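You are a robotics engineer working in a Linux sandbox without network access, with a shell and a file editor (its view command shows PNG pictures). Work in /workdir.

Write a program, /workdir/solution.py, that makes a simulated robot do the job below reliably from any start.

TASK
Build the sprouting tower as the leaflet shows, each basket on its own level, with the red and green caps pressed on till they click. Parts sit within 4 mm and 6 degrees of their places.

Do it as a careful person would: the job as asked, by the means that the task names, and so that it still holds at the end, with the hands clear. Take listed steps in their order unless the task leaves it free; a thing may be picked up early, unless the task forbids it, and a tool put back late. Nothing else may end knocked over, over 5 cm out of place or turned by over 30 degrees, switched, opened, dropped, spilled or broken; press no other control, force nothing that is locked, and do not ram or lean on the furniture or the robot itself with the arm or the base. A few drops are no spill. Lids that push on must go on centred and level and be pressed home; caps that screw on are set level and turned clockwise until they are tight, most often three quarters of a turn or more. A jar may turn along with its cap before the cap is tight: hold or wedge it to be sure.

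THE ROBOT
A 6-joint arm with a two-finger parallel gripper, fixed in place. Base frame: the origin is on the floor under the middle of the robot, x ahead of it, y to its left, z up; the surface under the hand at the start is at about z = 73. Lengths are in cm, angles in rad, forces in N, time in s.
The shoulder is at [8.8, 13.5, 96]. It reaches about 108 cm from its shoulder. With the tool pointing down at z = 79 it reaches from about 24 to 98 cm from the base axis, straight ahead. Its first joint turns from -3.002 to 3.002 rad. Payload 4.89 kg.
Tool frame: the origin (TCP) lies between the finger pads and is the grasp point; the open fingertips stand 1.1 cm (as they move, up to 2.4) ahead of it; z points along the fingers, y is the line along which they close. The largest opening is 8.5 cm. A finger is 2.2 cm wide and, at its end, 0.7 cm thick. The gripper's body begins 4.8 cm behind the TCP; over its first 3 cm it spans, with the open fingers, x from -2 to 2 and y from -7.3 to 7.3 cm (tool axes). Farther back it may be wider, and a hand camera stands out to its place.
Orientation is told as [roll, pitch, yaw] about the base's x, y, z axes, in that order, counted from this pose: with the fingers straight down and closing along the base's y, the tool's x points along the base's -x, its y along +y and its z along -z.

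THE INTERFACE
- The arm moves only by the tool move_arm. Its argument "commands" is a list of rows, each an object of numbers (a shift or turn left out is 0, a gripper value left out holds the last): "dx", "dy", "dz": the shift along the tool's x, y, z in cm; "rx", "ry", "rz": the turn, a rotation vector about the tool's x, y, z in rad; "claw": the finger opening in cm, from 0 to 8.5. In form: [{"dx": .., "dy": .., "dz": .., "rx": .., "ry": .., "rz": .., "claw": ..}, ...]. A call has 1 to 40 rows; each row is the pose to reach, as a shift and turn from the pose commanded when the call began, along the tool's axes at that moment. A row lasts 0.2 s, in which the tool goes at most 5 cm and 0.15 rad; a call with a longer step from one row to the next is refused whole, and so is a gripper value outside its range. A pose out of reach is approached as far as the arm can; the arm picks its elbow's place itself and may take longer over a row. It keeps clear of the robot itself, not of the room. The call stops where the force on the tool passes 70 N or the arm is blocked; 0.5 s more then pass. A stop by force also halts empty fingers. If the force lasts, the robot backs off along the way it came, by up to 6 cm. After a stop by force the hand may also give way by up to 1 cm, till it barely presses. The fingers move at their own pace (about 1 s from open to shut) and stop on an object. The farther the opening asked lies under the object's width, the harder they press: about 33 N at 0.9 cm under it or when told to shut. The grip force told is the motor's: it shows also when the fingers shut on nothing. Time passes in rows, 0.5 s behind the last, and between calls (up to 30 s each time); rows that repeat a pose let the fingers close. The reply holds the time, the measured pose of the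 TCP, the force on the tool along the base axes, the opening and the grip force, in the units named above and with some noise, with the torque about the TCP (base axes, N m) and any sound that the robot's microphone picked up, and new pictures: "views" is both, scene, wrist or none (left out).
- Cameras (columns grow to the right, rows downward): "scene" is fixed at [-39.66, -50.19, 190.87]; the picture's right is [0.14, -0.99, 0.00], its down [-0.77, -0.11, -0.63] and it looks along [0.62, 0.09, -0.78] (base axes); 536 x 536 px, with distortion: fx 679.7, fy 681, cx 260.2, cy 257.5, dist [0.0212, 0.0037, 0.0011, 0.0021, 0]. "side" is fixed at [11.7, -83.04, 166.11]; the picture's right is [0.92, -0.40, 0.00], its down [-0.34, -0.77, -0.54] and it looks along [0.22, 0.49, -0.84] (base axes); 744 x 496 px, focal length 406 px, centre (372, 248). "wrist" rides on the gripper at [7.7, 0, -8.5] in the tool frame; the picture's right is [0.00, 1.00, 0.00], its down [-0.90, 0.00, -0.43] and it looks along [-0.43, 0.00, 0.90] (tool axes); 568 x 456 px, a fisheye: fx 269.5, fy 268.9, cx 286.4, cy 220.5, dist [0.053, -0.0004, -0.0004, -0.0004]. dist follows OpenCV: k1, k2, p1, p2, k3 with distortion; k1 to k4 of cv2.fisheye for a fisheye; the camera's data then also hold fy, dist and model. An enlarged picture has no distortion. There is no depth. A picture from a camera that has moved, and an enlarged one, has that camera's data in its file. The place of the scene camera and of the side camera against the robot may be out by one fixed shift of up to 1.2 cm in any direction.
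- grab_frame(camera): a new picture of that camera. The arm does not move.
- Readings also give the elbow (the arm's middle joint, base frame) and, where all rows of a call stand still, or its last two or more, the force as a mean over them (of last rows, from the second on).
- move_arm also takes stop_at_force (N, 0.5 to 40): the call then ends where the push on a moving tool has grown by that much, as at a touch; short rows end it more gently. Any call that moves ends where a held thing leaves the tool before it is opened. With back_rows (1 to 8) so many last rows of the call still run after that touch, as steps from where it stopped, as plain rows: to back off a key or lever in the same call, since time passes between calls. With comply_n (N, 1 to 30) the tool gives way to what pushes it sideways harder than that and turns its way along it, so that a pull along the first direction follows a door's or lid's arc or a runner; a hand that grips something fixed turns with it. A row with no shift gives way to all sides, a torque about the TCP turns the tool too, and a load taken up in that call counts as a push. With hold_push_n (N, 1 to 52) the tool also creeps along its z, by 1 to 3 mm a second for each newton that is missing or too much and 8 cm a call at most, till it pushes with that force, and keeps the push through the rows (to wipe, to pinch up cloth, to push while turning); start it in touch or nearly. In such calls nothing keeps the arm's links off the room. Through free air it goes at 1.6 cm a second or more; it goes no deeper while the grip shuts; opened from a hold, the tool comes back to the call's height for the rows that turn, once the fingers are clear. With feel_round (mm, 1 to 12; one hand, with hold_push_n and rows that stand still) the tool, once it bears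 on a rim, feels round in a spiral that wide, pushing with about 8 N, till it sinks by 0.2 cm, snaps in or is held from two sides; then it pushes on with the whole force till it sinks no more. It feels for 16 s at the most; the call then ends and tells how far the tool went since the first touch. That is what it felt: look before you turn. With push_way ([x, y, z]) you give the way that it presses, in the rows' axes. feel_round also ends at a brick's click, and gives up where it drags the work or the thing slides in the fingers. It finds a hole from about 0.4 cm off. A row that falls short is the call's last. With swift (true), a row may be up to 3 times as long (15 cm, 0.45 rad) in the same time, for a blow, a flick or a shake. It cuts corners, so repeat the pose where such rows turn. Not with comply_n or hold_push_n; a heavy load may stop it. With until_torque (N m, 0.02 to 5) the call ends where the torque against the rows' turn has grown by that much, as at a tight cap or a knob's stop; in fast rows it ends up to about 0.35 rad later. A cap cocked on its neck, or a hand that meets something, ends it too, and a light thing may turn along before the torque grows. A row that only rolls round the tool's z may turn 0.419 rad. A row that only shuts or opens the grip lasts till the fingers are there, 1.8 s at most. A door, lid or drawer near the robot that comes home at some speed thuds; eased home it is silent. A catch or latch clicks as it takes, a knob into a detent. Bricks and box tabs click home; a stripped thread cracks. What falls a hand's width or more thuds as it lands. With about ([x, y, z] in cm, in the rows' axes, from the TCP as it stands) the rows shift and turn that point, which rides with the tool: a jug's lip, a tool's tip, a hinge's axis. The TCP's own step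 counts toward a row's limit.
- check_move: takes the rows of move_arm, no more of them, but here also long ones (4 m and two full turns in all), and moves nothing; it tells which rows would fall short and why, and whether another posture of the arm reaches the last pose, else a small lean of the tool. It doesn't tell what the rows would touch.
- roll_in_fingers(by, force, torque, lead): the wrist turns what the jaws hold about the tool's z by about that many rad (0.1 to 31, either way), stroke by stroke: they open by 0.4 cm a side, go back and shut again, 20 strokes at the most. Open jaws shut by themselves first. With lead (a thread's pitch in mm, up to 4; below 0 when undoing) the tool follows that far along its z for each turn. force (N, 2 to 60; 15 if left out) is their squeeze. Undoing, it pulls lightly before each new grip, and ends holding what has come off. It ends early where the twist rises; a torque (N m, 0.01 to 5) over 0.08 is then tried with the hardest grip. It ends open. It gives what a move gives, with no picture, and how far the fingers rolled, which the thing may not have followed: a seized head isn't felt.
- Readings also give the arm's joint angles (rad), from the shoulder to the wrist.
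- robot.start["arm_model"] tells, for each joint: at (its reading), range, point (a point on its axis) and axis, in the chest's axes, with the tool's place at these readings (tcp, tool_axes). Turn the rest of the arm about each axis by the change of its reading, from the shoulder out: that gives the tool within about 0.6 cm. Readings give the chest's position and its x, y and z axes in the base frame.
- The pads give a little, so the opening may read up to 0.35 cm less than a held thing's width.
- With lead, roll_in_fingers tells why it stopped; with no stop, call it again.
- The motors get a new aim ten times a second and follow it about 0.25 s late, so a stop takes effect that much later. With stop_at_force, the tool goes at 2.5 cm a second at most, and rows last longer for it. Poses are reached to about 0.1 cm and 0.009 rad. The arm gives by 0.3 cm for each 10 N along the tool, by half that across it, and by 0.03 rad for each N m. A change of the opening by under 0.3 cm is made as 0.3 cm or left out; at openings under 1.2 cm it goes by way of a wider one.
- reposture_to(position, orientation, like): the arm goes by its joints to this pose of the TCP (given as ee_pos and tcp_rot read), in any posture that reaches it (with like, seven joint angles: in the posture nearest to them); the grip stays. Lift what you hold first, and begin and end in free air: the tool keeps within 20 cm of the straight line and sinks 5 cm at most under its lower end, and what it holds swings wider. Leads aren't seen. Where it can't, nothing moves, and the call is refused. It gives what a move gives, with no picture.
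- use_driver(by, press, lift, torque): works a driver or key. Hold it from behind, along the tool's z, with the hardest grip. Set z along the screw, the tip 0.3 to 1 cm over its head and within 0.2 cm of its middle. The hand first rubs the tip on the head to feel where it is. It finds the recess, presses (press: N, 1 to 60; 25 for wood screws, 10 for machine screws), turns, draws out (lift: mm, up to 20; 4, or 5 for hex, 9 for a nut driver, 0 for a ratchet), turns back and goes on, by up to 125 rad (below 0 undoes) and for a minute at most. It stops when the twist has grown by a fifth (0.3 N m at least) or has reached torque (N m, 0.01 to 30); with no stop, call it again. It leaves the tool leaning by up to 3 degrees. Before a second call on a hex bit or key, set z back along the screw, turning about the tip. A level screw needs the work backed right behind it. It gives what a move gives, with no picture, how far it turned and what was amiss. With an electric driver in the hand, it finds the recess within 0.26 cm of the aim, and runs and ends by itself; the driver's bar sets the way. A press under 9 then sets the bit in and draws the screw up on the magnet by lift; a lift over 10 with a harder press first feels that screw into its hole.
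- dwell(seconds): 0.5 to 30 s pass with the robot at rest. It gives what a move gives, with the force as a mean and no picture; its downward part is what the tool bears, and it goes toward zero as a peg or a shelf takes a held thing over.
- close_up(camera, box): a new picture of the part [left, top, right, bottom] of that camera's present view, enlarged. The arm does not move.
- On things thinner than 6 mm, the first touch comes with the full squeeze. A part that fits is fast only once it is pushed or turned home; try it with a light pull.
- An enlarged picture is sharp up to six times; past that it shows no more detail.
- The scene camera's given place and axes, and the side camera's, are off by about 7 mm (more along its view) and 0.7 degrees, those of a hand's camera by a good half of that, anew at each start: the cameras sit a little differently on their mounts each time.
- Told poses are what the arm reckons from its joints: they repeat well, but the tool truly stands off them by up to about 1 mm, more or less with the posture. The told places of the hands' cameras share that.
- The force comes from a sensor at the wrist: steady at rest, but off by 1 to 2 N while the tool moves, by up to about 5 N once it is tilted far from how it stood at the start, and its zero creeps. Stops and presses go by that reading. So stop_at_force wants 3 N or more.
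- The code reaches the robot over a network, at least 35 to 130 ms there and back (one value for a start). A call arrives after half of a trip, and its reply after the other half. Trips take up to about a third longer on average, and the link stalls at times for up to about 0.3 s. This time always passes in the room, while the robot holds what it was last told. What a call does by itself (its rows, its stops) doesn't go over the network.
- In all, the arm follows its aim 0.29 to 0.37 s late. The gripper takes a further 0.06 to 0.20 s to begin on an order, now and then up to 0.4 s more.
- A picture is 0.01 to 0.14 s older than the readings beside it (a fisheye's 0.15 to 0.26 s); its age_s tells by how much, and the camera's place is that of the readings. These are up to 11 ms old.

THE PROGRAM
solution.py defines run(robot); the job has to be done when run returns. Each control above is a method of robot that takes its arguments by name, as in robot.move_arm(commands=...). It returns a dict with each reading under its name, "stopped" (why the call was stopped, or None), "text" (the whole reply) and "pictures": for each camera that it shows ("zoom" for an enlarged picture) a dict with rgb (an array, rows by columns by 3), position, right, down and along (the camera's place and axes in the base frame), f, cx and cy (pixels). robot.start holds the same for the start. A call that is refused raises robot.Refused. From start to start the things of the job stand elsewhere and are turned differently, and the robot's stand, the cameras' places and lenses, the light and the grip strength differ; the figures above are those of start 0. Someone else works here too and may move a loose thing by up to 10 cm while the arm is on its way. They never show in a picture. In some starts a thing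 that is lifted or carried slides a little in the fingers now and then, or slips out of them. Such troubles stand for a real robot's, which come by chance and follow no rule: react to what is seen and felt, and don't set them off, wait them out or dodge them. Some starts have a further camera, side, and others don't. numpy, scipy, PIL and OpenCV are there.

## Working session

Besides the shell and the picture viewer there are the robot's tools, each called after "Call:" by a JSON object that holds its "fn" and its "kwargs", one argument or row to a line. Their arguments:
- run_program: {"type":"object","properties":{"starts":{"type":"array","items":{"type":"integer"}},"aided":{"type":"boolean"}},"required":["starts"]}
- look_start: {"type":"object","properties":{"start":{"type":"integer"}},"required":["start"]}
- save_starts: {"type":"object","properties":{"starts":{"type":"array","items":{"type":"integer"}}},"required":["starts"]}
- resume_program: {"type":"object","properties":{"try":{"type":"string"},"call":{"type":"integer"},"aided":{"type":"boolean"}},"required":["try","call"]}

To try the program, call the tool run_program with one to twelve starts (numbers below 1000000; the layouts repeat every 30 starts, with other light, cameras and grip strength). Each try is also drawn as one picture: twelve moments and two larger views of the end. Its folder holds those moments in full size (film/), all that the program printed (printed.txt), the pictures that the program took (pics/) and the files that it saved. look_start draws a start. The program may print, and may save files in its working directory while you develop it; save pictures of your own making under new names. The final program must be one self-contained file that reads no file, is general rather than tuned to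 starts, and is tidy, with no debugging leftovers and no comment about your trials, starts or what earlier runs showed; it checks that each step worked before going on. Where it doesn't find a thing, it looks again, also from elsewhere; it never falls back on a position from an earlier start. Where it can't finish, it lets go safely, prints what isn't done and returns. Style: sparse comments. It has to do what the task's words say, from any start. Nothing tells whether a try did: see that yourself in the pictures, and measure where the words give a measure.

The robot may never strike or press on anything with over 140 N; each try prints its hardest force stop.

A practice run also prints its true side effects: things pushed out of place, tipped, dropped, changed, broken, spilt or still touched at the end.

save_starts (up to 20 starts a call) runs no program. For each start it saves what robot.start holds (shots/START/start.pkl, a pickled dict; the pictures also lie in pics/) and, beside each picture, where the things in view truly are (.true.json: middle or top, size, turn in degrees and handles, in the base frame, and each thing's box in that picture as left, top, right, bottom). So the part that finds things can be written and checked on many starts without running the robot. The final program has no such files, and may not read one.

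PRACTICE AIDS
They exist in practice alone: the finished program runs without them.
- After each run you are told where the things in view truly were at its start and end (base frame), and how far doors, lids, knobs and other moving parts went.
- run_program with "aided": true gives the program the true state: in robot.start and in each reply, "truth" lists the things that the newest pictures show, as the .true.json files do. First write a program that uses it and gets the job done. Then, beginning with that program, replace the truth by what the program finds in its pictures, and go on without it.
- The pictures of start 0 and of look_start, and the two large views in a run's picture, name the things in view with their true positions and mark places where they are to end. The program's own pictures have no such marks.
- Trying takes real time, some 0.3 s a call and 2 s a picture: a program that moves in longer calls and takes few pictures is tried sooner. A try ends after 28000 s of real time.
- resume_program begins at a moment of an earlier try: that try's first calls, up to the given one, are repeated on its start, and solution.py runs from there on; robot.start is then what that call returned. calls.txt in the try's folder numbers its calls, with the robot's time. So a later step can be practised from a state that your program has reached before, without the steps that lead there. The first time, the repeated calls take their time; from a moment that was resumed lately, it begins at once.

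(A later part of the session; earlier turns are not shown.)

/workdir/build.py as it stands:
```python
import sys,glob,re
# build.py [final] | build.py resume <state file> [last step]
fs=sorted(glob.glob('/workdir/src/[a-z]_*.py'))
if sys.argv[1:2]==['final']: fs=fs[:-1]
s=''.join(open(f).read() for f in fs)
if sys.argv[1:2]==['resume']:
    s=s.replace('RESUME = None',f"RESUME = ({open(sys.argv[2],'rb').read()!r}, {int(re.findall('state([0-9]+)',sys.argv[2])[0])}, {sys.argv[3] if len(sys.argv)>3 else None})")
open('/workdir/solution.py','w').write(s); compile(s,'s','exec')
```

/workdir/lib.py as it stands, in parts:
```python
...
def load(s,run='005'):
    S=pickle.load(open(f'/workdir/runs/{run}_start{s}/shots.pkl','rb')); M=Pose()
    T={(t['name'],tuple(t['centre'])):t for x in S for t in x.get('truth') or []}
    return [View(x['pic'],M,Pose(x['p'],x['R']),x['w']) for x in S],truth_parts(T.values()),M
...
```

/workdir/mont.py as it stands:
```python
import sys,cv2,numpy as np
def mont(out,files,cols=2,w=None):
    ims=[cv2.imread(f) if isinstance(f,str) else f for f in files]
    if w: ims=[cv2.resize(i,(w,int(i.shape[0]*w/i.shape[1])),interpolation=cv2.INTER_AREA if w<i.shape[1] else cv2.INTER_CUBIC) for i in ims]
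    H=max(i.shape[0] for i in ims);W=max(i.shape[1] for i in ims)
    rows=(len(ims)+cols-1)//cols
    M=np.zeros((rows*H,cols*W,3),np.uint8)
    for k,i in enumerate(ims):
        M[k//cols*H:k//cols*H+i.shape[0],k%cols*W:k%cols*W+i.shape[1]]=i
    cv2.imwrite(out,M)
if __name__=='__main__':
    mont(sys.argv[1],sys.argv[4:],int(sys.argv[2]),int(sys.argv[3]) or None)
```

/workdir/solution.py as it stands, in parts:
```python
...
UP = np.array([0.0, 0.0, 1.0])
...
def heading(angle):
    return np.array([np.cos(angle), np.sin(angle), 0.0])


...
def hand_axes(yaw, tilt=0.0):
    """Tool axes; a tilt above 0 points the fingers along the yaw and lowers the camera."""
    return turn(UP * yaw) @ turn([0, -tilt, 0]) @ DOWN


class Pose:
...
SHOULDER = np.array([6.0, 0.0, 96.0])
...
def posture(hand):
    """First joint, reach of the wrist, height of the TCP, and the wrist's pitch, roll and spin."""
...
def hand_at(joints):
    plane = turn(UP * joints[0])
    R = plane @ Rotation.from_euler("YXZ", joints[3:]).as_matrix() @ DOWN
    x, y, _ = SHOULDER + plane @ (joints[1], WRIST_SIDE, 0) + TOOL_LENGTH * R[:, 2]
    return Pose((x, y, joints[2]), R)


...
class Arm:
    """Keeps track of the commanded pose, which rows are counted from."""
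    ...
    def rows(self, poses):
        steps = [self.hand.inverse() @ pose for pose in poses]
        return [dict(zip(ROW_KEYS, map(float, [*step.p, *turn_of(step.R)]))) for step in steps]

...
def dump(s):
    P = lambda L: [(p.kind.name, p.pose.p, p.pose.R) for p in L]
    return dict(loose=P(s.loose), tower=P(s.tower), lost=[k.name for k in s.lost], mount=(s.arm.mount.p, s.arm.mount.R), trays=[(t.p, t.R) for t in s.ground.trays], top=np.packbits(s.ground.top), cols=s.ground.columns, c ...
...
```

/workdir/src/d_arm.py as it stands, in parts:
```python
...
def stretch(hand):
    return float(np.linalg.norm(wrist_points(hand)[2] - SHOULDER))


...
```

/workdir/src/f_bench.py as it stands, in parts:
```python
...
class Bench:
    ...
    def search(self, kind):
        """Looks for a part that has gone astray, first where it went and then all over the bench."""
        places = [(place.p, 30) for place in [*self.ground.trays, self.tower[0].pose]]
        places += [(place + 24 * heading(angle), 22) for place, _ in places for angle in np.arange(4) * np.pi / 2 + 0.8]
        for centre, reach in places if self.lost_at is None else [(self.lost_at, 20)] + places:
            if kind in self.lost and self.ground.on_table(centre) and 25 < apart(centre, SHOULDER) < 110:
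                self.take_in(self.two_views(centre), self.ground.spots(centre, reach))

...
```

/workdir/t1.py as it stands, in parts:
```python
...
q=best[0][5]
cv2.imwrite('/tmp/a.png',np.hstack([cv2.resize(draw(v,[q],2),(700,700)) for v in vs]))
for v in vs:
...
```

```bash
cd /workdir; grep -n "TROUBLE\|check\|===\|heard\|hold_push" runs/008_start0/log.txt | cut -c1-230 | head -70
```

```text
19:[21] === state saved; tower 0 pin real 61 sim 45.0
25:[34]  fit check_hold green basket 1 0.92 [ 47.94 -33.61  78.6 ] d [ 0.03  0.02 -0.07] [ 0.1 -0.2  0. ] view 34
32:[40] === state saved; tower 1 green basket real 108 sim 96.7
38:[53]  fit check_hold long post 1 0.89 [ 44.81 -24.17  80.34] d [ 0.01 -0.07 -0.05] [-0.3 -0.3 -0. ] view 53
44:[58] === state saved; tower 2 long post real 143 sim 126.9
50:[71]  fit check_hold long post 1 0.90 [ 41.29 -35.78  80.25] d [-0.01 -0.   -0.07] [-0.1 -0.   0. ] view 71
56:[76] === state saved; tower 3 long post real 179 sim 158.2
62:[89]  fit check_hold long post 1 0.93 [ 53.31 -33.13  80.26] d [-0.1  -0.02  0.05] [ 0.2  0.4 -0. ] view 89
68:[94] === state saved; tower 4 long post real 217 sim 188.5
74:[107]  fit check_hold dish 1 0.91 [ 46.88 -33.88  89.64] d [-0.07 -0.01 -0.09] [ 0.   0.  -1.4] view 107
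81:[113] === state saved; tower 5 dish real 262 sim 219.2
87:[149] check would fall short: row 4, 5 (row 4: joint 6 at its end (1 is at the shoulder); short by 0.5 cm and 1.501 rad; another posture of th
88:[150] check would fall short: row 4, 5 (row 4: joint 6 at its end (1 is at the shoulder); short by 0.5 cm and 1.536 rad; another posture of th
89:[156] check would fall short: row 4, 5 (row 4: joint 6 at its end (1 is at the shoulder); short by 0.5 cm and 1.501 rad; another posture of th
90:[157] check would fall short: row 4, 5 (row 4: joint 6 at its end (1 is at the shoulder); short by 0.4 cm and 1.501 rad; another posture of th
91:[160] check would fall short: row 4, 5 (row 4: joint 6 at its end (1 is at the shoulder); short by 0.5 cm and 1.379 rad; another posture of th
92:[161] check would fall short: row 4, 5 (row 4: joint 6 at its end (1 is at the shoulder); short by 0.5 cm and 1.536 rad; another posture of th
93:[162] check would fall short: row 4, 5 (row 4: joint 6 at its end (1 is at the shoulder); short by 0.5 cm and 1.536 rad; another posture of th
94:[168] check would fall short: row 4, 5 (row 4: joint 6 at its end (1 is at the shoulder); short by 0.4 cm and 1.379 rad; another posture of th
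95:[169] check would fall short: row 4, 5 (row 4: joint 6 at its end (1 is at the shoulder); short by 0.4 cm and 1.501 rad; another posture of th
96:[170] check would fall short: row 4, 5 (row 4: joint 6 at its end (1 is at the shoulder); short by 0.5 cm and 1.536 rad; another posture of th
100:[179]  fit check_hold red cap 1 0.87 [ 32.62 -67.96  77.36] d [-0.05 -0.06  0.07] [-0.3 -1.3  0. ] view 179
111:[202]  fit check_hold red cap 1 0.84 [ 31.41 -67.96  76.54] d [-0.   -0.04 -0.08] [-0.2  1.3 -0. ] view 202
120:[218]  fit check_hold red cap 1 0.82 [ 46.51 -30.96  89.48] d [ 0.01 -0.   -0.05] [-0.1 -0.8  0. ] view 218
128:[228] move {'hold_push_n': 22, 'push_way': [-0.002999995500002025, 0.000999995333337467, 0.9999950000056665]} t 325.9 [ 46.55 -31.06  90.23] F [-1.7, 1.8, 22.3] w 0.0 22.7 heard: snap
129:[229] === state saved; tower 6 red cap real 418 sim 328.6
135:[242]  fit check_hold purple basket 1 0.95 [ 47.15 -33.95  89.85] d [-0.02 -0.06 -0.07] [-0.1 -0.2  0. ] view 242
142:[248] === state saved; tower 7 purple basket real 465 sim 358.0
148:[261]  fit check_hold short post 1 0.94 [ 44.94 -24.25  90.1 ] d [-0.11 -0.02  0.04] [0.4 0.3 0. ] view 261
154:[266] === state saved; tower 8 short post real 505 sim 390.1
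160:[279]  fit check_hold short post 1 0.92 [ 41.32 -35.82  90.09] d [ 0.    0.01 -0.01] [-0.5  0.2  0. ] view 279
166:[284] === state saved; tower 9 short post real 551 sim 424.9
172:[297]  fit check_hold short post 1 0.87 [ 53.3  -32.99  90.24] d [ 0.05 -0.01 -0.23] [-0.9 -0.5  0. ] view 297
178:[302] === state saved; tower 10 short post real 597 sim 457.9
184:[315]  fit check_hold dish 1 0.90 [ 46.96 -33.99  97.14] d [-0.02  0.01 -0.07] [ 0.1 -0.2 -1. ] view 315
188:[318] TROUBLE in place the dish did not go on to its seat
189:[322]  fit check_hold dish 1 0.85 [ 43.77 -29.83  96.98] d [ 0.04  0.01 -0.04] [ 0.4  3.3 -0.2] view 322
196:[328] === state saved; tower 11 dish real 686 sim 503.0
205:[346]  fit check_hold red cap 1 0.83 [ 29.4  -70.02  76.56] d [-0.01  0.   -0.  ] [-0.2  0.3  0. ] view 346
214:[362]  fit check_hold red cap 1 0.85 [ 46.4  -30.98  96.76] d [0.01 0.   0.37] [-0.  -2.5 -0. ] view 362
222:[372] move {'hold_push_n': 22, 'push_way': [-0.0019999986666669337, 0.0, 0.9999980000006667]} t 573.2 [ 46.46 -31.04  97.9 ] F [-1.2, 0.4, 22.9] w 0.0 22.6 
223:[373] move {'hold_push_n': 36, 'push_way': [0.002999995500002025, -0.004999956666803332, 0.9999830000856662]} t 575.5 [ 46.48 -31.04  97.8 ] F [-3.2, 2.3, 37.1] w 0.0 22.7 heard: snap
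224:[374] === state saved; tower 12 red cap real 816 sim 578.0
230:[387]  fit check_hold yellow basket 1 0.96 [ 47.14 -33.82  97.44] d [ 0.   -0.04 -0.08] [-0.  -0.2 -0. ] view 387
237:[393] === state saved; tower 13 yellow basket real 864 sim 608.1
243:[406]  fit check_hold dome 1 0.84 [ 47.14 -33.87 100.68] d [ 0.01 -0.05 -0.14] [ 0.  -0.2 -0. ] view 406
251:[413] === state saved; tower 14 dome real 919 sim 643.8
260:[432]  fit check_hold green cap 1 0.72 [ 31.48 -53.96  76.54] d [ 0.01 -0.01  0.01] [ 0.3  0.4 -0. ] view 432
261:[432]  fit check_hold green cap 1 0.73 [ 31.7  -52.52  74.83] d [-0.66  0.21  2.15] [-1.3 19.3 -0. ] view 432
270:[448]  fit check_hold green cap 1 0.93 [ 44.79 -23.99  97.66] d [-0.   -0.07 -0.08] [ 0.1 -0.8  0. ] view 448
278:[458] move {'hold_push_n': 22, 'push_way': [0.0009999998333333412, -0.004999976666703333, 0.9999870000323333]} t 712.4 [ 44.91 -24.05  98.44] F [-1.6, 0.8, 21.5] w 0.0 22.9 heard: snap
279:[459] === state saved; tower 15 green cap real 1042 sim 714.9
282:[471] check would fall short: row 4, 5 (row 4: the arm would meet the robot's body; short by 3.0 cm and 0.297 rad; another posture of the arm 
283:[472] check would fall short: row 3, 4, 5 (row 3: the arm would meet the robot's body; short by 1.2 cm and 0.175 rad; no clear posture reaches
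286:[475] TROUBLE in travel the arm stopped on its way: it fell short
290:[488] check would fall short: row 4, 5 (row 4: the arm would meet the robot's body; short by 2.6 cm and 0.297 rad; another posture of the arm 
291:[489] check would fall short: row 3, 4, 5 (row 3: the arm would meet the robot's body; short by 1.4 cm and 0.175 rad; no clear posture reaches
294:[492] TROUBLE in travel the arm stopped on its way: it fell short
298:[505] check would fall short: row 4, 5 (row 4: the arm would meet the robot's body; short by 2.5 cm and 0.297 rad; another posture of the arm 
299:[506] check would fall short: row 3, 4, 5 (row 3: the arm would meet the robot's body; short by 1.4 cm and 0.175 rad; no clear posture reaches
304:[512] check would fall short: row 1, 2 (row 1: the arm would meet the robot's body; short by 5.8 cm and 0.332 rad; another posture of the arm 
305:[513] check would fall short: row 1 (row 1: the arm would meet the robot's body; short by 5.9 cm and 0.367 rad; another posture of the arm rea
306:[514] check would fall short: row 1 (row 1: the arm would meet the robot's body; short by 5.8 cm and 0.332 rad; another posture of the arm rea
307:[515] check would fall short: row 1 (row 1: the arm would meet the robot's body; short by 5.9 cm and 0.367 rad; another posture of the arm rea
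308:[516] check would fall short: row 1 (row 1: the arm would meet the robot's body; short by 5.5 cm and 0.436 rad; another posture of the arm rea
309:[517] check would fall short: row 1, 2 (row 1: the arm would meet the robot's body; short by 5.8 cm and 0.332 rad; another posture of the arm 
310:[518] check would fall short: row 1, 2 (row 1: the arm would meet the robot's body; short by 6.0 cm and 0.454 rad; another posture of the arm 
311:[519] check would fall short: row 1, 2, 3, 4, 5 (row 1: the arm would meet the robot's body; short by 5.9 cm and 0.07 rad; another posture of 
318:[526] TROUBLE in travel the arm stopped on its way: it fell short
320:[530]  fit check_hold green cap 1 0.65 [ 11.62 -58.09  74.64] d [ 0.01 -0.15 -0.08] [ 0.   1.2 -0. ] view 530
```

View /workdir/runs/008_start0/film.png

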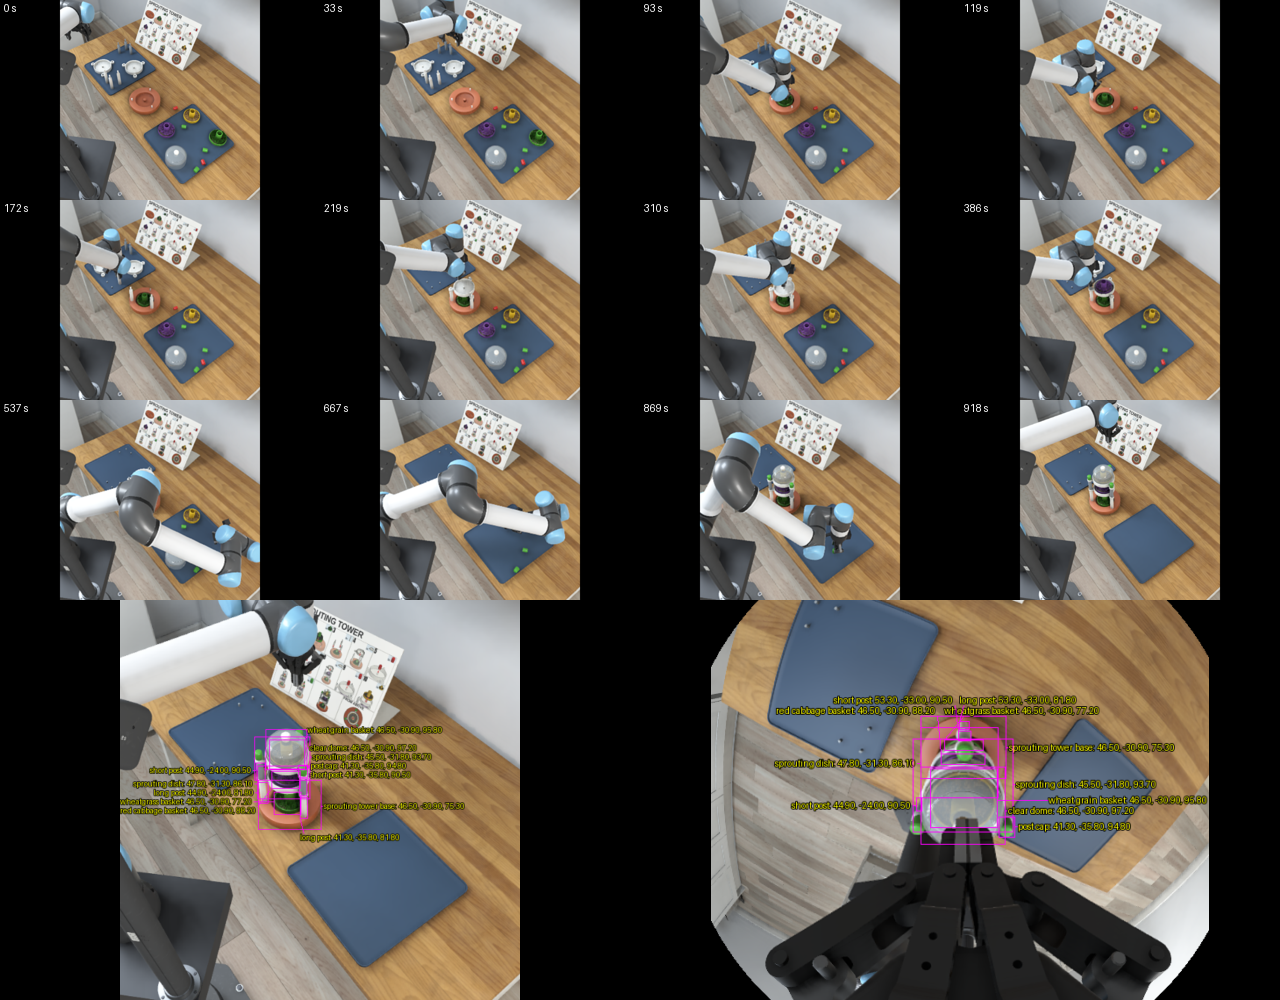

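```bash
cd /workdir && sed -n '179,196p;280,345p' runs/008_start0/log.txt | grep -v "check would" | cut -c1-215; echo; grep -n "TROUBLE\|lost\|moved\|===" runs/008_start1/log.txt | head -24 | cut -c1-200
```

```text
[304] move 1.98 t 459.6 [ 53.29 -33.28  99.12] F [0.3, -0.3, 0.0] w 2.04 0.1 
[307]  fit study dish 1 0.92 [ 71.74 -19.67  73.62] d [-0.    0.03  0.05] [ 0.  -0.  -0.1] view 307
[310] move {'stop_at_force': 5} t 468.3 [ 76.86 -18.21  76.67] F [0.5, -0.3, 0.4] w 2.0 0.0 
[311] move 0.0 t 470.0 [ 76.86 -18.21  76.66] F [0.2, -0.4, 0.4] w 0.41 29.2 
[312] picked dish posture [-0.43 71.97 79.68 -0.   -0.   -0.85] stretch 62
[315]  fit check_hold dish 1 0.90 [ 46.96 -33.99  97.14] d [-0.02  0.01 -0.07] [ 0.1 -0.2 -1. ] view 315
[315]  fit line_up short post 3 0.57 [ 44.97 -24.47  86.  ] d [ 0.12 -0.41 -0.  ] [ 0.  -0.   0.7] view 315
[315] seat [ 46.68 -31.36  92.6 ] hand z 95.68
[317] move {'stop_at_force': 5} t 481.4 [ 50.58 -27.74  97.8 ] F [0.0, -0.5, 0.4] w 0.41 28.8 stopped in row 11: touch
[318] TROUBLE in place the dish did not go on to its seat
[322]  fit check_hold dish 1 0.85 [ 43.77 -29.83  96.98] d [ 0.04  0.01 -0.04] [ 0.4  3.3 -0.2] view 322
[322]  fit line_up short post 3 0.76 [ 44.74 -24.02  86.  ] d [-0.11  0.04  0.  ] [-0.  -0.  -0.3] view 322
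[322] seat [ 46.33 -30.94  92.6 ] hand z 95.68
[324] move {'stop_at_force': 5} t 499.3 [ 47.63 -36.18  95.79] F [1.0, -0.4, 1.1] w 0.36 29.2 stopped in row 23: touch
[325]  fit sits dish 1 0.86 [ 46.38 -30.98  92.71] d [ 0.05 -0.04  0.11] [ 0.1 -0.1 -0.2] view 325
[326] move 1.41 t 500.9 [ 47.55 -36.16  95.78] F [0.6, -0.6, 0.8] w 1.4 0.1 
[328]  fit sits dish 1 0.90 [ 46.42 -30.94  92.69] d [ 0.09 -0.    0.09] [-0.1 -0.2 -0.1] view 328
[328] === state saved; tower 11 dish real 686 sim 503.0
[462]  fit study green cap 1 0.96 [ 10.89 -62.09  74.5 ] d [ 0.03  0.   -0.03] [0.  0.  0.3] view 462
[462]  fit study green cap 1 0.72 [  8.92 -60.72  74.79] d [0.04 0.01 0.26] [-0.  -0.   0.4] view 462
[474] move 3.6 t 723.4 [ 10.31 -67.2   82.94] F [0.9, -0.3, 0.6] w 3.6 0.0 
[475] move  t 726.1 [  9.04 -62.09  81.18] F [-0.2, -0.9, 0.7] w 3.6 0.0 out of reach, approached as far as the arm can: row 10 (row 10: the arm would meet the robot's body; short by 0.3 cm and 0.052 rad)
[475] TROUBLE in travel the arm stopped on its way: it fell short
[476] move  t 727.3 [  9.03 -62.09  81.27] F [-0.7, -0.9, 0.6] w 3.6 0.1 out of reach, approached as far as the arm can: row 2 (row 2: the arm would meet the robot's body; short by 0.6 cm and 0.0 rad)
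[479]  fit study green cap 1 0.96 [ 10.89 -62.08  74.51] d [0.   0.01 0.01] [-0. -0. -0.] view 479
[479]  fit study green cap 1 0.70 [  8.92 -60.7   74.78] d [0.02 0.03 0.28] [0. 0. 0.] view 479
[491] move 3.6 t 733.2 [ 10.27 -67.14  80.97] F [0.3, 0.2, 0.1] w 3.6 0.0 
[492] move  t 736.2 [  9.07 -62.07  80.88] F [-0.2, -1.0, 0.5] w 3.6 0.0 out of reach, approached as far as the arm can: row 11 (row 11: the arm would meet the robot's body; short by 0.7 cm and 0.14 rad)
[492] TROUBLE in travel the arm stopped on its way: it fell short
[493] move  t 737.3 [  9.06 -62.07  80.98] F [-0.1, -0.9, 0.4] w 3.6 0.0 out of reach, approached as far as the arm can: row 2 (row 2: the arm would meet the robot's body; short by 0.6 cm and 0.0 rad)
[496]  fit study green cap 1 0.96 [ 10.88 -62.07  74.5 ] d [-0.01  0.01 -0.  ] [-0. -0.  0.] view 496
[496]  fit study green cap 1 0.71 [  8.91 -60.7   74.76] d [0.   0.03 0.26] [0. 0. 0.] view 496
[508] move 3.6 t 743.3 [ 10.24 -67.1   80.95] F [0.3, -0.2, -0.1] w 3.6 0.0 
[509] move  t 746.3 [  9.02 -61.98  80.85] F [-0.4, -1.0, 0.2] w 3.6 0.0 out of reach, approached as far as the arm can: row 11 (row 11: the arm would meet the robot's body; short by 0.7 cm and 0.14 rad)
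[511]  fit study green cap 1 0.98 [ 10.88 -62.07  74.51] d [-0.   -0.    0.01] [0. 0. 0.] view 511
[511]  fit study green cap 1 0.84 [  8.95 -60.74  74.7 ] d [ 0.05 -0.02  0.2 ] [ 0.  0. -0.] view 511
[521] move  t 749.1 [  9.01 -61.98  80.85] F [-0.2, -1.1, 0.8] w 3.6 0.0 out of reach, approached as far as the arm can: row 2 (row 2: the arm would meet the robot's body; short by 0.5 cm and 0.052 rad)
[522] move {'stop_at_force': 5} t 752.7 [  8.9  -60.77  76.43] F [-0.6, -0.9, 0.6] w 3.6 0.0 
[523] move 1.1 t 754.4 [  8.85 -60.81  76.47] F [-2.8, -4.1, 2.3] w 2.0 26.4 
[524] move  t 755.3 [  8.9  -60.7   78.37] F [-0.5, -1.1, 0.4] w 2.0 26.8 out of reach, approached as far as the arm can: row 1 (row 1: the arm would meet the robot's body; short by 1.0 cm and 0.0 rad)
[524] picked green cap posture [-1.96 52.49 78.37 -0.12  0.54  1.32] stretch 43
[526] move  t 756.5 [  8.89 -60.71  78.37] F [-0.2, -1.3, 0.2] w 2.0 26.5 out of reach, approached as far as the arm can: row 1 (row 1: the arm would meet the robot's body; short by 1.0 cm and 0.0 rad)
[526] TROUBLE in travel the arm stopped on its way: it fell short
[527] move  t 757.7 [  8.89 -60.71  78.37] F [-0.5, -1.5, 0.4] w 2.0 26.7 out of reach, approached as far as the arm can: row 2 (row 2: the arm would meet the robot's body; short by 0.7 cm and 0.0 rad)
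[530]  fit check_hold green cap 1 0.65 [ 11.62 -58.09  74.64] d [ 0.01 -0.15 -0.08] [ 0.   1.2 -0. ] view 530
[530]  fit check_hold green cap 1 0.82 [ 10.16 -58.21  72.93] d [-0.65 -0.26  2.07] [-0.3 19.5  0. ] view 530
[533] move {'stop_at_force': 4} t 770.0 [ 13.04 -58.71  78.23] F [0.8, 1.1, -0.6] w 2.0 27.1 
[534] move 3.0 t 771.5 [ 13.04 -58.71  78.23] F [0.6, 0.8, -0.6] w 3.0 0.1 
[537] move 3.6 t 774.2 [ 13.05 -58.69  80.2 ] F [0.4, 0.4, -1.0] w 3.6 0.1 
[540]  fit study green cap 1 0.95 [ 12.01 -58.32  73.47] d [ 0.57 -0.37 -0.03] [-0. -0. -0.] view 540
[540]  fit study green cap 1 0.95 [ 12.01 -58.3   75.61] d [ 0.58 -0.35 -0.29] [-0. -0. -0.] view 540
[543] move {'stop_at_force': 5} t 783.6 [ 12.   -58.34  76.82] F [0.4, -0.6, 0.4] w 3.6 0.1 
[544] move 1.1 t 785.3 [ 12.   -58.34  76.81] F [0.2, -0.4, 0.1] w 2.0 26.2 
[545] picked green cap posture [-1.7  57.07 79.83 -0.    0.   -0.13] stretch 48
[549]  fit check_hold green cap 1 0.93 [ 41.36 -35.81  97.48] d [-0.07  0.01  0.14] [-0.5  1.9 -0. ] view 549
[549]  fit line_up short post 1 0.85 [ 41.29 -35.83  86.  ] d [-0.02  0.01  0.  ] [-0. -0.  0.] view 549
[549] seat [ 41.29 -35.83  93.6 ] hand z 97.04
[551] move {'stop_at_force': 10} t 801.1 [ 41.21 -35.98  97.04] F [0.1, -0.3, 1.5] w 2.0 26.1 stopped in row 18: touch
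[552] move 3.0 t 802.4 [ 41.21 -35.88  97.  ] F [0.5, -0.3, 0.3] w 3.0 0.0 
[554]  fit sits green cap 1 0.96 [ 41.32 -35.86  93.73] d [ 0.03 -0.03  0.13] [ 1.  -0.9  0. ] view 554
[556] move 0.0 t 806.6 [ 41.17 -35.9   99.92] F [-0.1, -0.4, -0.2] w 0.0 25.5 
[558] move {'stop_at_force': 5} t 811.6 [ 41.3  -35.85  98.59] F [0.3, 0.0, 1.4] w 0.0 23.1 stopped in row 10: touch
[559] move {'hold_push_n': 22, 'push_way': [0.004999979166692708, 2.168404344971009e-19, 0.9999875000260415]} t 813.9 [ 41.29 -35.97  98.5 ] F [0.3, 0.1, 20.8] w 0.0 22.7 
[560] move {'hold_push_n': 36, 'push_way': [0.0009999998333333417, 0.006999939333502268, 0.9999750001123331]} t 816.2 [ 41.24 -36.04  98.35] F [-1.7, -1.2, 35.3] w 0.0 22.9 heard: snap
[561] === state saved; tower 16 green cap real 1218 sim 818.8
[564]  fit study green cap 1 0.71 [ 20.46 -66.46  74.37] d [ 0.09 -0.14 -0.26] [-0.   0.   0.6] view 564
[564]  fit study green cap 1 0.96 [ 20.73 -64.09  74.56] d [ 0.06 -0.15 -0.07] [ 0.  -0.   0.9] view 564
[568] move 3.6 t 827.4 [ 21.93 -70.88  83.08] F [0.6, 0.1, 0.1] w 3.6 0.1 
[571]  fit study green cap 1 0.98 [ 20.73 -64.1   74.49] d [-0.01 -0.    0.05] [ 0. -0.  0.] view 571
[571]  fit study green cap 1 0.73 [ 20.46 -66.48  74.23] d [-0.01  0.01 -0.21] [ 0.  -0.  -0.4] view 571

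18:[21] mount [-0.21  0.03  0.62] [-0.   -0.48 -1.2 ] base [ 44.37 -20.87  73.  ] 0.239 lost []
19:[21] === state saved; tower 0 pin real 62 sim 46.1
32:[40] === state saved; tower 1 green basket real 109 sim 98.7
39:[52] TROUBLE in travel the arm stopped on its way: stopped in row 7: the held thing left the tool; the commanded pose is now the measured one
40:[53] lost long post [52.51 -3.8  94.88]
53:[75] === state saved; tower 2 long post real 174 sim 153.6
66:[93] === state saved; tower 3 long post real 211 sim 181.9
79:[126] moved long post [59.36 -3.83 75.87] [59.22 -6.15 74.31]
101:[167] === state saved; tower 4 long post real 318 sim 267.4
114:[186] === state saved; tower 5 dish real 361 sim 297.4
154:[324] === state saved; tower 6 red cap real 525 sim 406.9
167:[343] === state saved; tower 7 purple basket real 569 sim 436.5
179:[361] === state saved; tower 8 short post real 606 sim 468.6
194:[382] lost short post [ 39.54 -15.77  90.5 ]
195:[382] TROUBLE in place the short post did not stay on its seat
200:[392] lost short post [ 44.1  -34.86  77.52]
201:[392] TROUBLE in study the short post is not where it was
208:[413] moved short post [ 66.6  -12.8   78.06] [71.02 -7.03 78.23]
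212:[418] lost short post [71.02 -7.03 78.23]
213:[418] TROUBLE in study the short post is not where it was
221:[440] lost short post [ 66.69 -12.65  77.9 ]
222:[440] TROUBLE in study the short post is not where it was
230:[462] lost short post [ 66.75 -12.72  77.92]
231:[462] TROUBLE in study the short post is not where it was
```

```bash
cd /workdir && sed -n '33,52p;67,92p;180,200p' runs/008_start1/log.txt | grep -v "check would" | cut -c1-200; python mont.py /tmp/m.png 3 480 runs/008_start0/o0315.jpg runs/008_start0/o0432.jpg runs/008_start0/o0540.jpg runs/008_start1/o0382.jpg runs/008_start1/o0392.jpg runs/008_start1/o0418.jpg
```

```text
[42] move 3.4000000000000004 t 100.6 [ 44.39 -20.94  83.86] F [0.9, 0.0, -0.7] w 3.43 0.1 
[45]  fit study long post 1 0.96 [52.13  0.25 73.44] d [ 0.05 -0.03 -0.11] [-0. -0.  0.] view 45
[48] move {'stop_at_force': 5} t 111.0 [52.11  0.2  81.53] F [0.6, 0.0, -0.1] w 3.43 0.0 
[49] move 0.9 t 112.5 [52.12  0.2  81.53] F [0.3, 0.1, -0.1] w 1.8 29.3 
[50] picked long post posture [-0.29 44.13 84.54 -0.   -0.    0.29] stretch 36
[52] move  t 115.7 [52.56 -3.83 95.33] F [0.8, 0.2, -0.1] w 0.84 0.1 stopped in row 7: the held thing left the tool; the commanded pose is now the measured one
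[52] TROUBLE in travel the arm stopped on its way: stopped in row 7: the held thing left the tool; the commanded pose is now the measured one
[53] lost long post [52.51 -3.8  94.88]
[57] took in [('long post', [45.0, -2.6, 74.0], 1.6)]
[59] move 3.4000000000000004 t 127.2 [54.74  4.43 95.56] F [0.2, 0.0, -0.7] w 3.43 0.1 
[62]  fit study long post 1 0.97 [55.89  4.29 73.44] d [ 0.1   0.02 -0.18] [-0. -0.  0.] view 62
[65] move {'stop_at_force': 5} t 135.9 [55.84  4.27 81.54] F [0.7, 0.2, 0.1] w 3.43 0.0 
[66] move 0.9 t 137.5 [55.84  4.27 81.54] F [0.6, 0.3, 0.2] w 1.8 27.2 
[67] picked long post posture [-0.19 48.18 84.54 -0.    0.    0.19] stretch 40
[70]  fit check_hold long post 1 0.85 [ 51.26 -19.17  80.34] d [-0.03 -0.01 -0.04] [-0.1 -0.  -0. ] view 70
[70]  fit line_up pin 1 0.89 [ 51.28 -19.24  76.2 ] d [ 0.01 -0.05  0.  ] [-0.  0.  0.] view 70
[70] seat [ 51.28 -19.24  76.2 ] hand z 84.2
[72] move {'stop_at_force': 5} t 149.6 [ 51.28 -19.26  84.24] F [1.0, 0.2, -0.2] w 1.8 26.6 stopped in row 18: touch
[73] move 2.8 t 151.1 [ 51.28 -19.26  84.24] F [0.9, 0.2, -0.1] w 2.83 0.0 
[75]  fit sits long post 1 0.90 [ 51.28 -19.22  76.22] d [-0.01  0.02  0.02] [-0.1 -0.1  0. ] view 75
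[96]  fit study long post 1 0.81 [50.78 -2.42 74.35] d [0.16 0.24 0.3 ] [-0.  -0.   1.7] view 96
[103] move 3.4000000000000004 t 188.3 [50.69 -2.93 87.19] F [0.8, 0.4, -0.2] w 3.41 0.1 
[106]  fit study long post 1 0.78 [50.58 -2.44 74.45] d [-0.2  -0.02  0.11] [ 0.  -0.  -0.1] view 106
[114] move {'stop_at_force': 5} t 196.0 [44.66 -2.53 76.27] F [0.5, 0.3, -0.1] w 3.41 0.0 
[115] move 0.9 t 197.7 [44.66 -2.53 76.28] F [0.5, 0.3, 0.1] w 1.75 30.5 
[116] picked long post posture [-0.42 36.36 79.25 -0.   -0.    0.43] stretch 27
[119]  fit check_hold long post 1 0.94 [64.92 -3.93 78.06] d [ 0.05 -0.04 -0.73] [-0.  -6.5  0. ] view 119
[122] move {'stop_at_force': 4} t 205.3 [59.23 -3.81 77.62] F [1.1, 0.0, -0.6] w 1.75 29.1 stopped in row 6: touch
[123] move 2.75 t 206.6 [59.24 -3.81 77.65] F [0.8, -0.6, -0.4] w 2.71 0.1 
[126]  refresh long post 0.20 [64.96 -3.82 75.94]
[126] moved long post [59.36 -3.83 75.87] [59.22 -6.15 74.31]
[127]  fit study long post 1 0.96 [64.8  -5.94 74.4 ] d [-0.01  0.02  0.09] [-0.   0.   0.1] view 127
[132] move 3.4000000000000004 t 213.8 [65.08 -4.3  87.19] F [0.2, 0.6, -0.6] w 3.41 0.1 
[135]  fit study long post 1 0.94 [64.8  -5.93 74.46] d [0.   0.   0.06] [ 0. -0.  0.] view 135
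[141] move {'stop_at_force': 5} t 222.0 [57.78 -6.19 76.43] F [0.0, 0.5, 0.8] w 3.41 0.1 
[142] move 0.9 t 223.7 [57.78 -6.2  76.44] F [0.7, 0.2, 1.2] w 1.8 30.7 
[143] picked long post posture [-0.51 37.26 79.4  -0.48  0.28  0.48] stretch 28
[146]  fit check_hold long post 1 0.96 [59.5  -5.89 76.5 ] d [-0.02 -0.   -0.04] [-0.3 -0.2  0. ] view 146
[147] move {'stop_at_force': 4} t 233.5 [61.45 -5.93 80.69] F [1.0, 0.5, -0.7] w 1.8 30.6 stopped in row 13: touch
[148] move 2.8 t 234.9 [61.45 -5.93 80.69] F [1.0, 0.1, -1.0] w 2.76 0.1 
[151] move 3.4000000000000004 t 239.0 [61.41 -5.9  88.5 ] F [0.5, 0.3, -1.6] w 3.36 0.0 
[154]  fit study long post 1 0.97 [59.65 -5.93 73.41] d [ 0.18 -0.01 -0.09] [-0. -0.  0.] view 154
[157] move {'stop_at_force': 5} t 249.4 [59.65 -5.95 81.52] F [0.6, 0.3, -0.2] w 3.36 0.0 
[158] move 0.9 t 251.1 [59.64 -5.95 81.52] F [0.4, 0.6, -0.2] w 1.73 24.5 
[363] move 3.4000000000000004 t 470.6 [ 51.23 -19.21  98.92] F [1.2, 0.0, 0.0] w 3.43 0.0 
[366]  fit study short post 1 0.90 [83.06 -4.58 73.51] d [ 0.08  0.05 -0.16] [-0. -0. -0.] view 366
[369] move {'stop_at_force': 5} t 482.1 [83.1  -4.57 79.32] F [0.8, -0.3, 0.3] w 3.43 0.1 
[370] move 0.9 t 483.8 [83.1  -4.58 79.33] F [0.9, -0.5, 0.3] w 1.73 25.8 
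[371] picked short post posture [-0.23 76.02 82.34  0.    0.    0.49] stretch 67
[374]  fit check_hold short post 1 0.74 [ 39.53 -15.71  89.99] d [-0.07  0.02 -0.  ] [-0.3  0.1 -0. ] view 374
[374]  fit check_hold short post 1 0.77 [ 39.87 -15.88  89.35] d [-0.44  0.05  0.64] [ -0.7 -17.4   0.1] view 374
[377]  fit check_hold short post 1 0.73 [ 39.43 -15.74  90.27] d [ 0.16 -0.   -0.21] [0.4 0.6 0. ] view 377
[377]  fit check_hold short post 1 0.74 [ 39.47 -15.78  89.86] d [-0.01 -0.    0.16] [ 0.3 -0.5  0. ] view 377
[377]  fit line_up long post 1 0.63 [ 39.54 -15.77  76.2 ] d [ 0.07 -0.04  0.  ] [-0.  0.  0.] view 377
[377] seat [ 39.54 -15.77  86.  ] hand z 92.06
[379] move {'stop_at_force': 5} t 500.9 [ 40.63 -16.95  92.25] F [0.6, -0.5, -0.1] w 1.73 25.3 stopped in row 16: touch
[380] move 2.73 t 502.2 [ 40.63 -16.95  92.26] F [0.4, -0.4, -0.3] w 2.71 0.1 
[382]  fit sits short post 1 0.45 [ 39.52 -15.84  86.22] d [-0.02 -0.07  0.22] [-3.6 -1.8 -0. ] view 382
[382] lost short post [ 39.54 -15.77  90.5 ]
[382] TROUBLE in place the short post did not stay on its seat
[387] took in [('short post', [44.1, -34.9, 77.5], 0.0)]
[389] move 3.4000000000000004 t 518.4 [44.63 -8.55 95.57] F [0.7, -0.1, 0.3] w 3.41 0.0 
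[391]  refresh short post 0.01 [ 44.1  -34.86  73.02]
[392]  fit study short post 1 0.01 [ 44.91 -34.9   72.93] d [ 0.8  -0.05 -0.08] [ 0. -0.  0.] view 392
[392] lost short post [ 44.1  -34.86  77.52]
```

View /tmp/m.png

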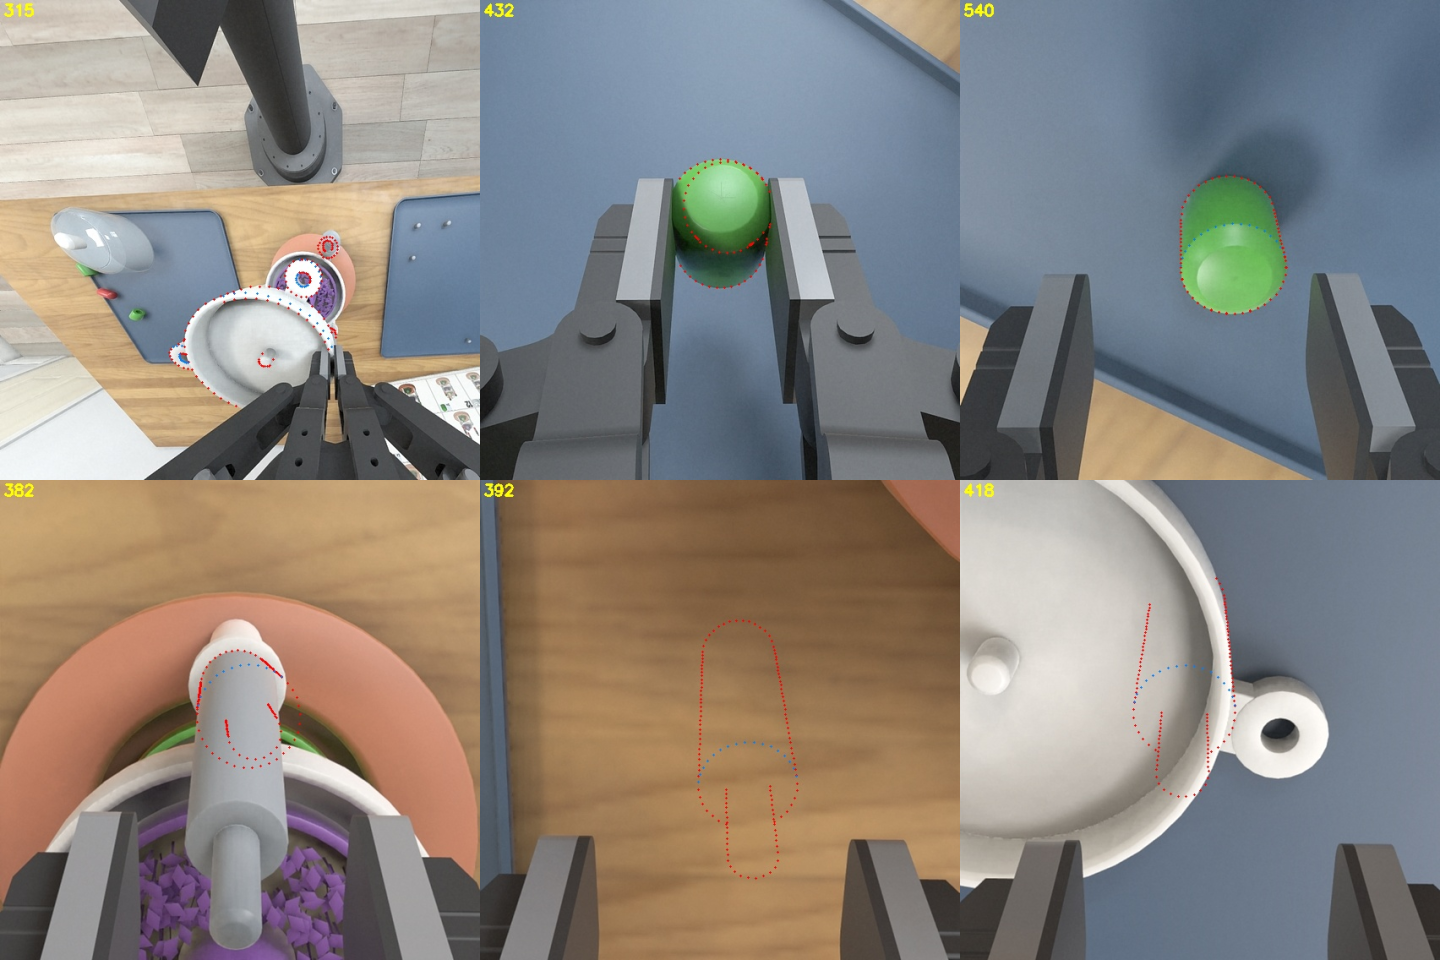

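```bash
cd /workdir && python mont.py /tmp/m.png 3 480 runs/008_start1/o0374.jpg runs/008_start1/o0377.jpg runs/008_start0/o0530.jpg runs/008_start1/o0096.jpg runs/008_start1/o0119.jpg runs/008_start0/o0362.jpg
```

```text
(no output)
```

View /tmp/m.png

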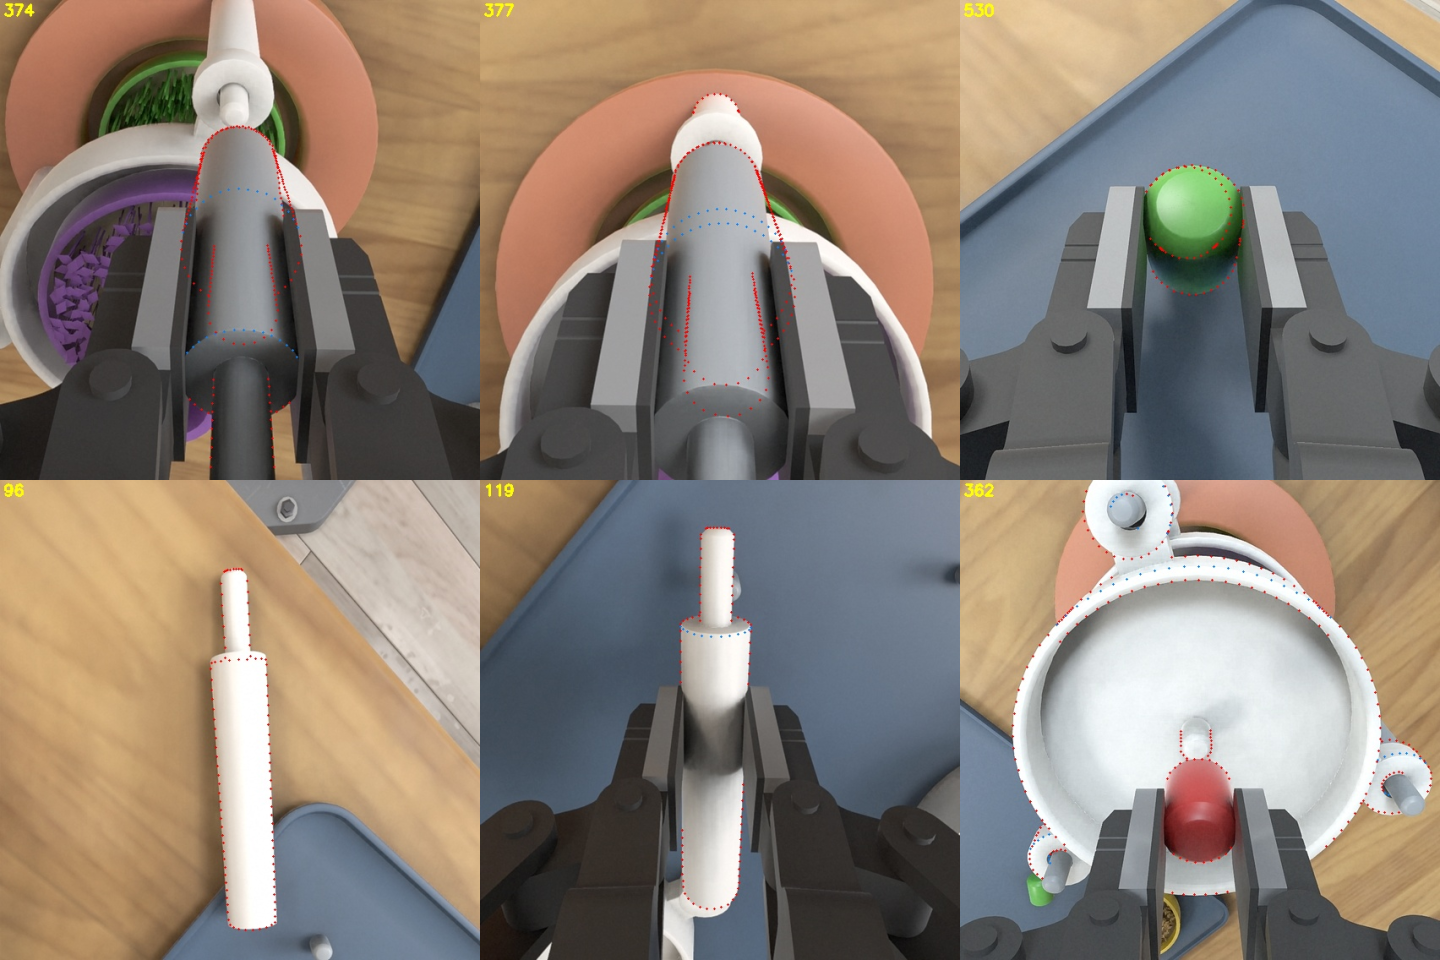

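```bash
cd /workdir && cp solution.py /tmp/sol_dev.py && python build.py final && cat >> solution.py <<'EOF'

def run(robot):
    import pickle
    arm = Arm(robot); rng = np.random.default_rng(1); out = []
    a = posture(arm.hand)
    for i in range(420):
        tilt = rng.uniform(0.3, 1.1); yaw = rng.uniform(-np.pi, np.pi)
        first_, reach = rng.uniform(-2.1, 0.3), rng.uniform(32, 85)
        goal = Pose(SHOULDER * (1, 1, 0) + reach * heading(first_ + 0.25) + UP * rng.uniform(76, 100), hand_axes(yaw, tilt * rng.choice([-1, 1])))
        b = posture(goal)
        J = np.linspace(a, b, 31)[1:]
        try: t = robot.check_move(commands=arm.rows([hand_at(j) for j in J]))['text']
        except robot.Refused as e: t = 'refused ' + str(e)
        out.append((J, t))
    pickle.dump(out, open('probe.pkl', 'wb'))
    print(robot.start['arm_model'])
EOF
```

```text
(no output)
```

Call:
{"fn": "run_program", "kwargs": {
  "starts": [0],
  "aided": true
}}

```text
start 0: the program ran to its end; ended at 30 s after 420 calls; force stops 0; side effects: none; picture: runs/009_start0/film.png
truly, at the start (base frame, cm): sprouting tower base middle [46.5, -30.9, 75.3], turned 13.0 degrees; wheatgrass basket middle [28.4, -71.6, 76.3], turned 178.0 degrees; long post middle [54.2, -9.8, 79.1], turned -133.0 degrees; long post middle [58.1, -13.6, 79.1], turned -133.0 degrees; long post middle [57.9, -5.8, 79.1], turned -133.0 degrees; sprouting dish middle [70.8, -0.8, 74.6], turned -133.0 degrees; red cabbage basket middle [29.2, -45.2, 76.3], turned 150.0 degrees; short post middle [88.8, -11.0, 78.0], turned -133.0 degrees; short post middle [84.9, -7.2, 78.0], turned -133.0 degrees; short post middle [85.1, -15.0, 78.0], turned -133.0 degrees; sprouting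 dish middle [72.7, -20.5, 74.6], turned -133.0 degrees; wheat grain basket middle [39.9, -57.7, 76.3], turned -136.0 degrees; clear dome middle [14.1, -51.3, 77.7], turned -61.0 degrees; siphon cap middle [14.3, -64.4, 74.4], turned 109.0 degrees; siphon cap middle [44.3, -48.5, 73.9], turned 35.0 degrees; post cap middle [9.9, -61.4, 74.5], turned -124.0 degrees
truly, at the end (base frame, cm): sprouting tower base middle [46.5, -30.9, 75.3], turned 13.0 degrees; wheatgrass basket middle [28.4, -71.6, 76.3], turned 178.0 degrees; long post middle [54.2, -9.8, 79.1], turned -133.0 degrees; long post middle [58.1, -13.6, 79.1], turned -133.0 degrees; long post middle [57.9, -5.8, 79.1], turned -133.0 degrees; sprouting dish middle [70.8, -0.8, 74.6], turned -133.0 degrees; red cabbage basket middle [29.2, -45.2, 76.3], turned 150.0 degrees; short post middle [88.8, -11.0, 78.0], turned -133.0 degrees; short post middle [84.9, -7.2, 78.0], turned -133.0 degrees; short post middle [85.1, -15.0, 78.0], turned -133.0 degrees; sprouting dish middle [72.7, -20.5, 74.6], turned -133.0 degrees; wheat grain basket middle [39.9, -57.7, 76.3], turned -136.0 degrees; clear dome middle [14.1, -51.3, 77.7], turned -61.0 degrees; siphon cap middle [14.3, -64.4, 74.4], turned 109.0 degrees; siphon cap middle [44.3, -48.5, 73.9], turned 35.0 degrees; post cap middle [9.9, -61.4, 74.5], turned -124.0 degrees
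{'at': [-0.20735, -0.00995, 0.0, 1.7544, 1.7455, 1.57062, -0.20735], 'range': [[-2.96706, 2.96706], [-1.65806, 1.95477], [0.0, 0.0], [0.03491, 2.86234], [-1.15192, 4.76475], [-2.96706, 2.96706], [-3.05433, 3.05433]], 'point': [[6.0, 0.0, 0.0], [8.84, 13.5, 0.0], [8.84, 13.5, 0.0], [5.73, 0.77, 42.5], [43.51, -7.18, 35.73], [46.13, 5.25, 35.73], [55.93, 3.19, 25.74]], 'axis': [[0.0, 0.0, 1.0], [0.2059, 0.9786, 0.0], [0.0, 0.0, 0.0], [0.2059, 0.9786, 0.0], [-0.2059, -0.9786, 0.0], [-0.9786, 0.2059, -0.001], [0.0011, 0.0, -1.0]], 'slides': [False, False, False, False, False, False, False], 'tcp': [55.94, 3.19, 11.53], 'tool_axes': [[-1.0, 0.0001, -0.0011], [0.0001, 1.0, 0.0], [0.0011, 0.0, -1.0]]}
```

```bash
cd /workdir && cat > t3.py <<'EOF'
from lib import *
import re,collections
import matplotlib; matplotlib.use('Agg'); import matplotlib.pyplot as plt
O=pickle.load(open('runs/009_start0/probe.pkl','rb'))
C=collections.defaultdict(list); ok=[]
for J,t in O:
    m=re.search(r'\(row (\d+): ([^;]*)',t)
    if not m:
        ok+=list(J); 
        if 'every' not in t: print(t[:100])
        continue
    k=int(m.group(1))-1; C[m.group(2)].append(J[k]); ok+=list(J[:k])
ok=np.array(ok)
for k,v in C.items():
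    v=np.array(v); print(k,len(v),'min',v.min(0),'max',v.max(0), 'stretch',np.percentile([stretch(hand_at(j)) for j in v],[0,50,100]))
fig,ax=plt.subplots(2,3,figsize=(16,10))
for a,(i,j) in zip(ax.ravel(),[(3,4),(5,4),(5,3),(1,4),(1,3),(0,1)]):
    a.plot(ok[:,i],ok[:,j],'.',c='0.8',ms=2)
    for k,v in C.items(): v=np.array(v); a.plot(v[:,i],v[:,j],'.',label=k)
    N='first reach z pitch roll spin'.split(); a.set_xlabel(N[i]); a.set_ylabel(N[j])
ax[0,0].legend(fontsize=7); plt.tight_layout(); plt.savefig('/tmp/a.png',dpi=75)
EOF
python t3.py
```

```text
Traceback (most recent call last):
  File "/workdir/t3.py", line 3, in <module>
    import matplotlib; matplotlib.use('Agg'); import matplotlib.pyplot as plt
    ^^^^^^^^^^^^^^^^^
ModuleNotFoundError: No module named 'matplotlib'
```

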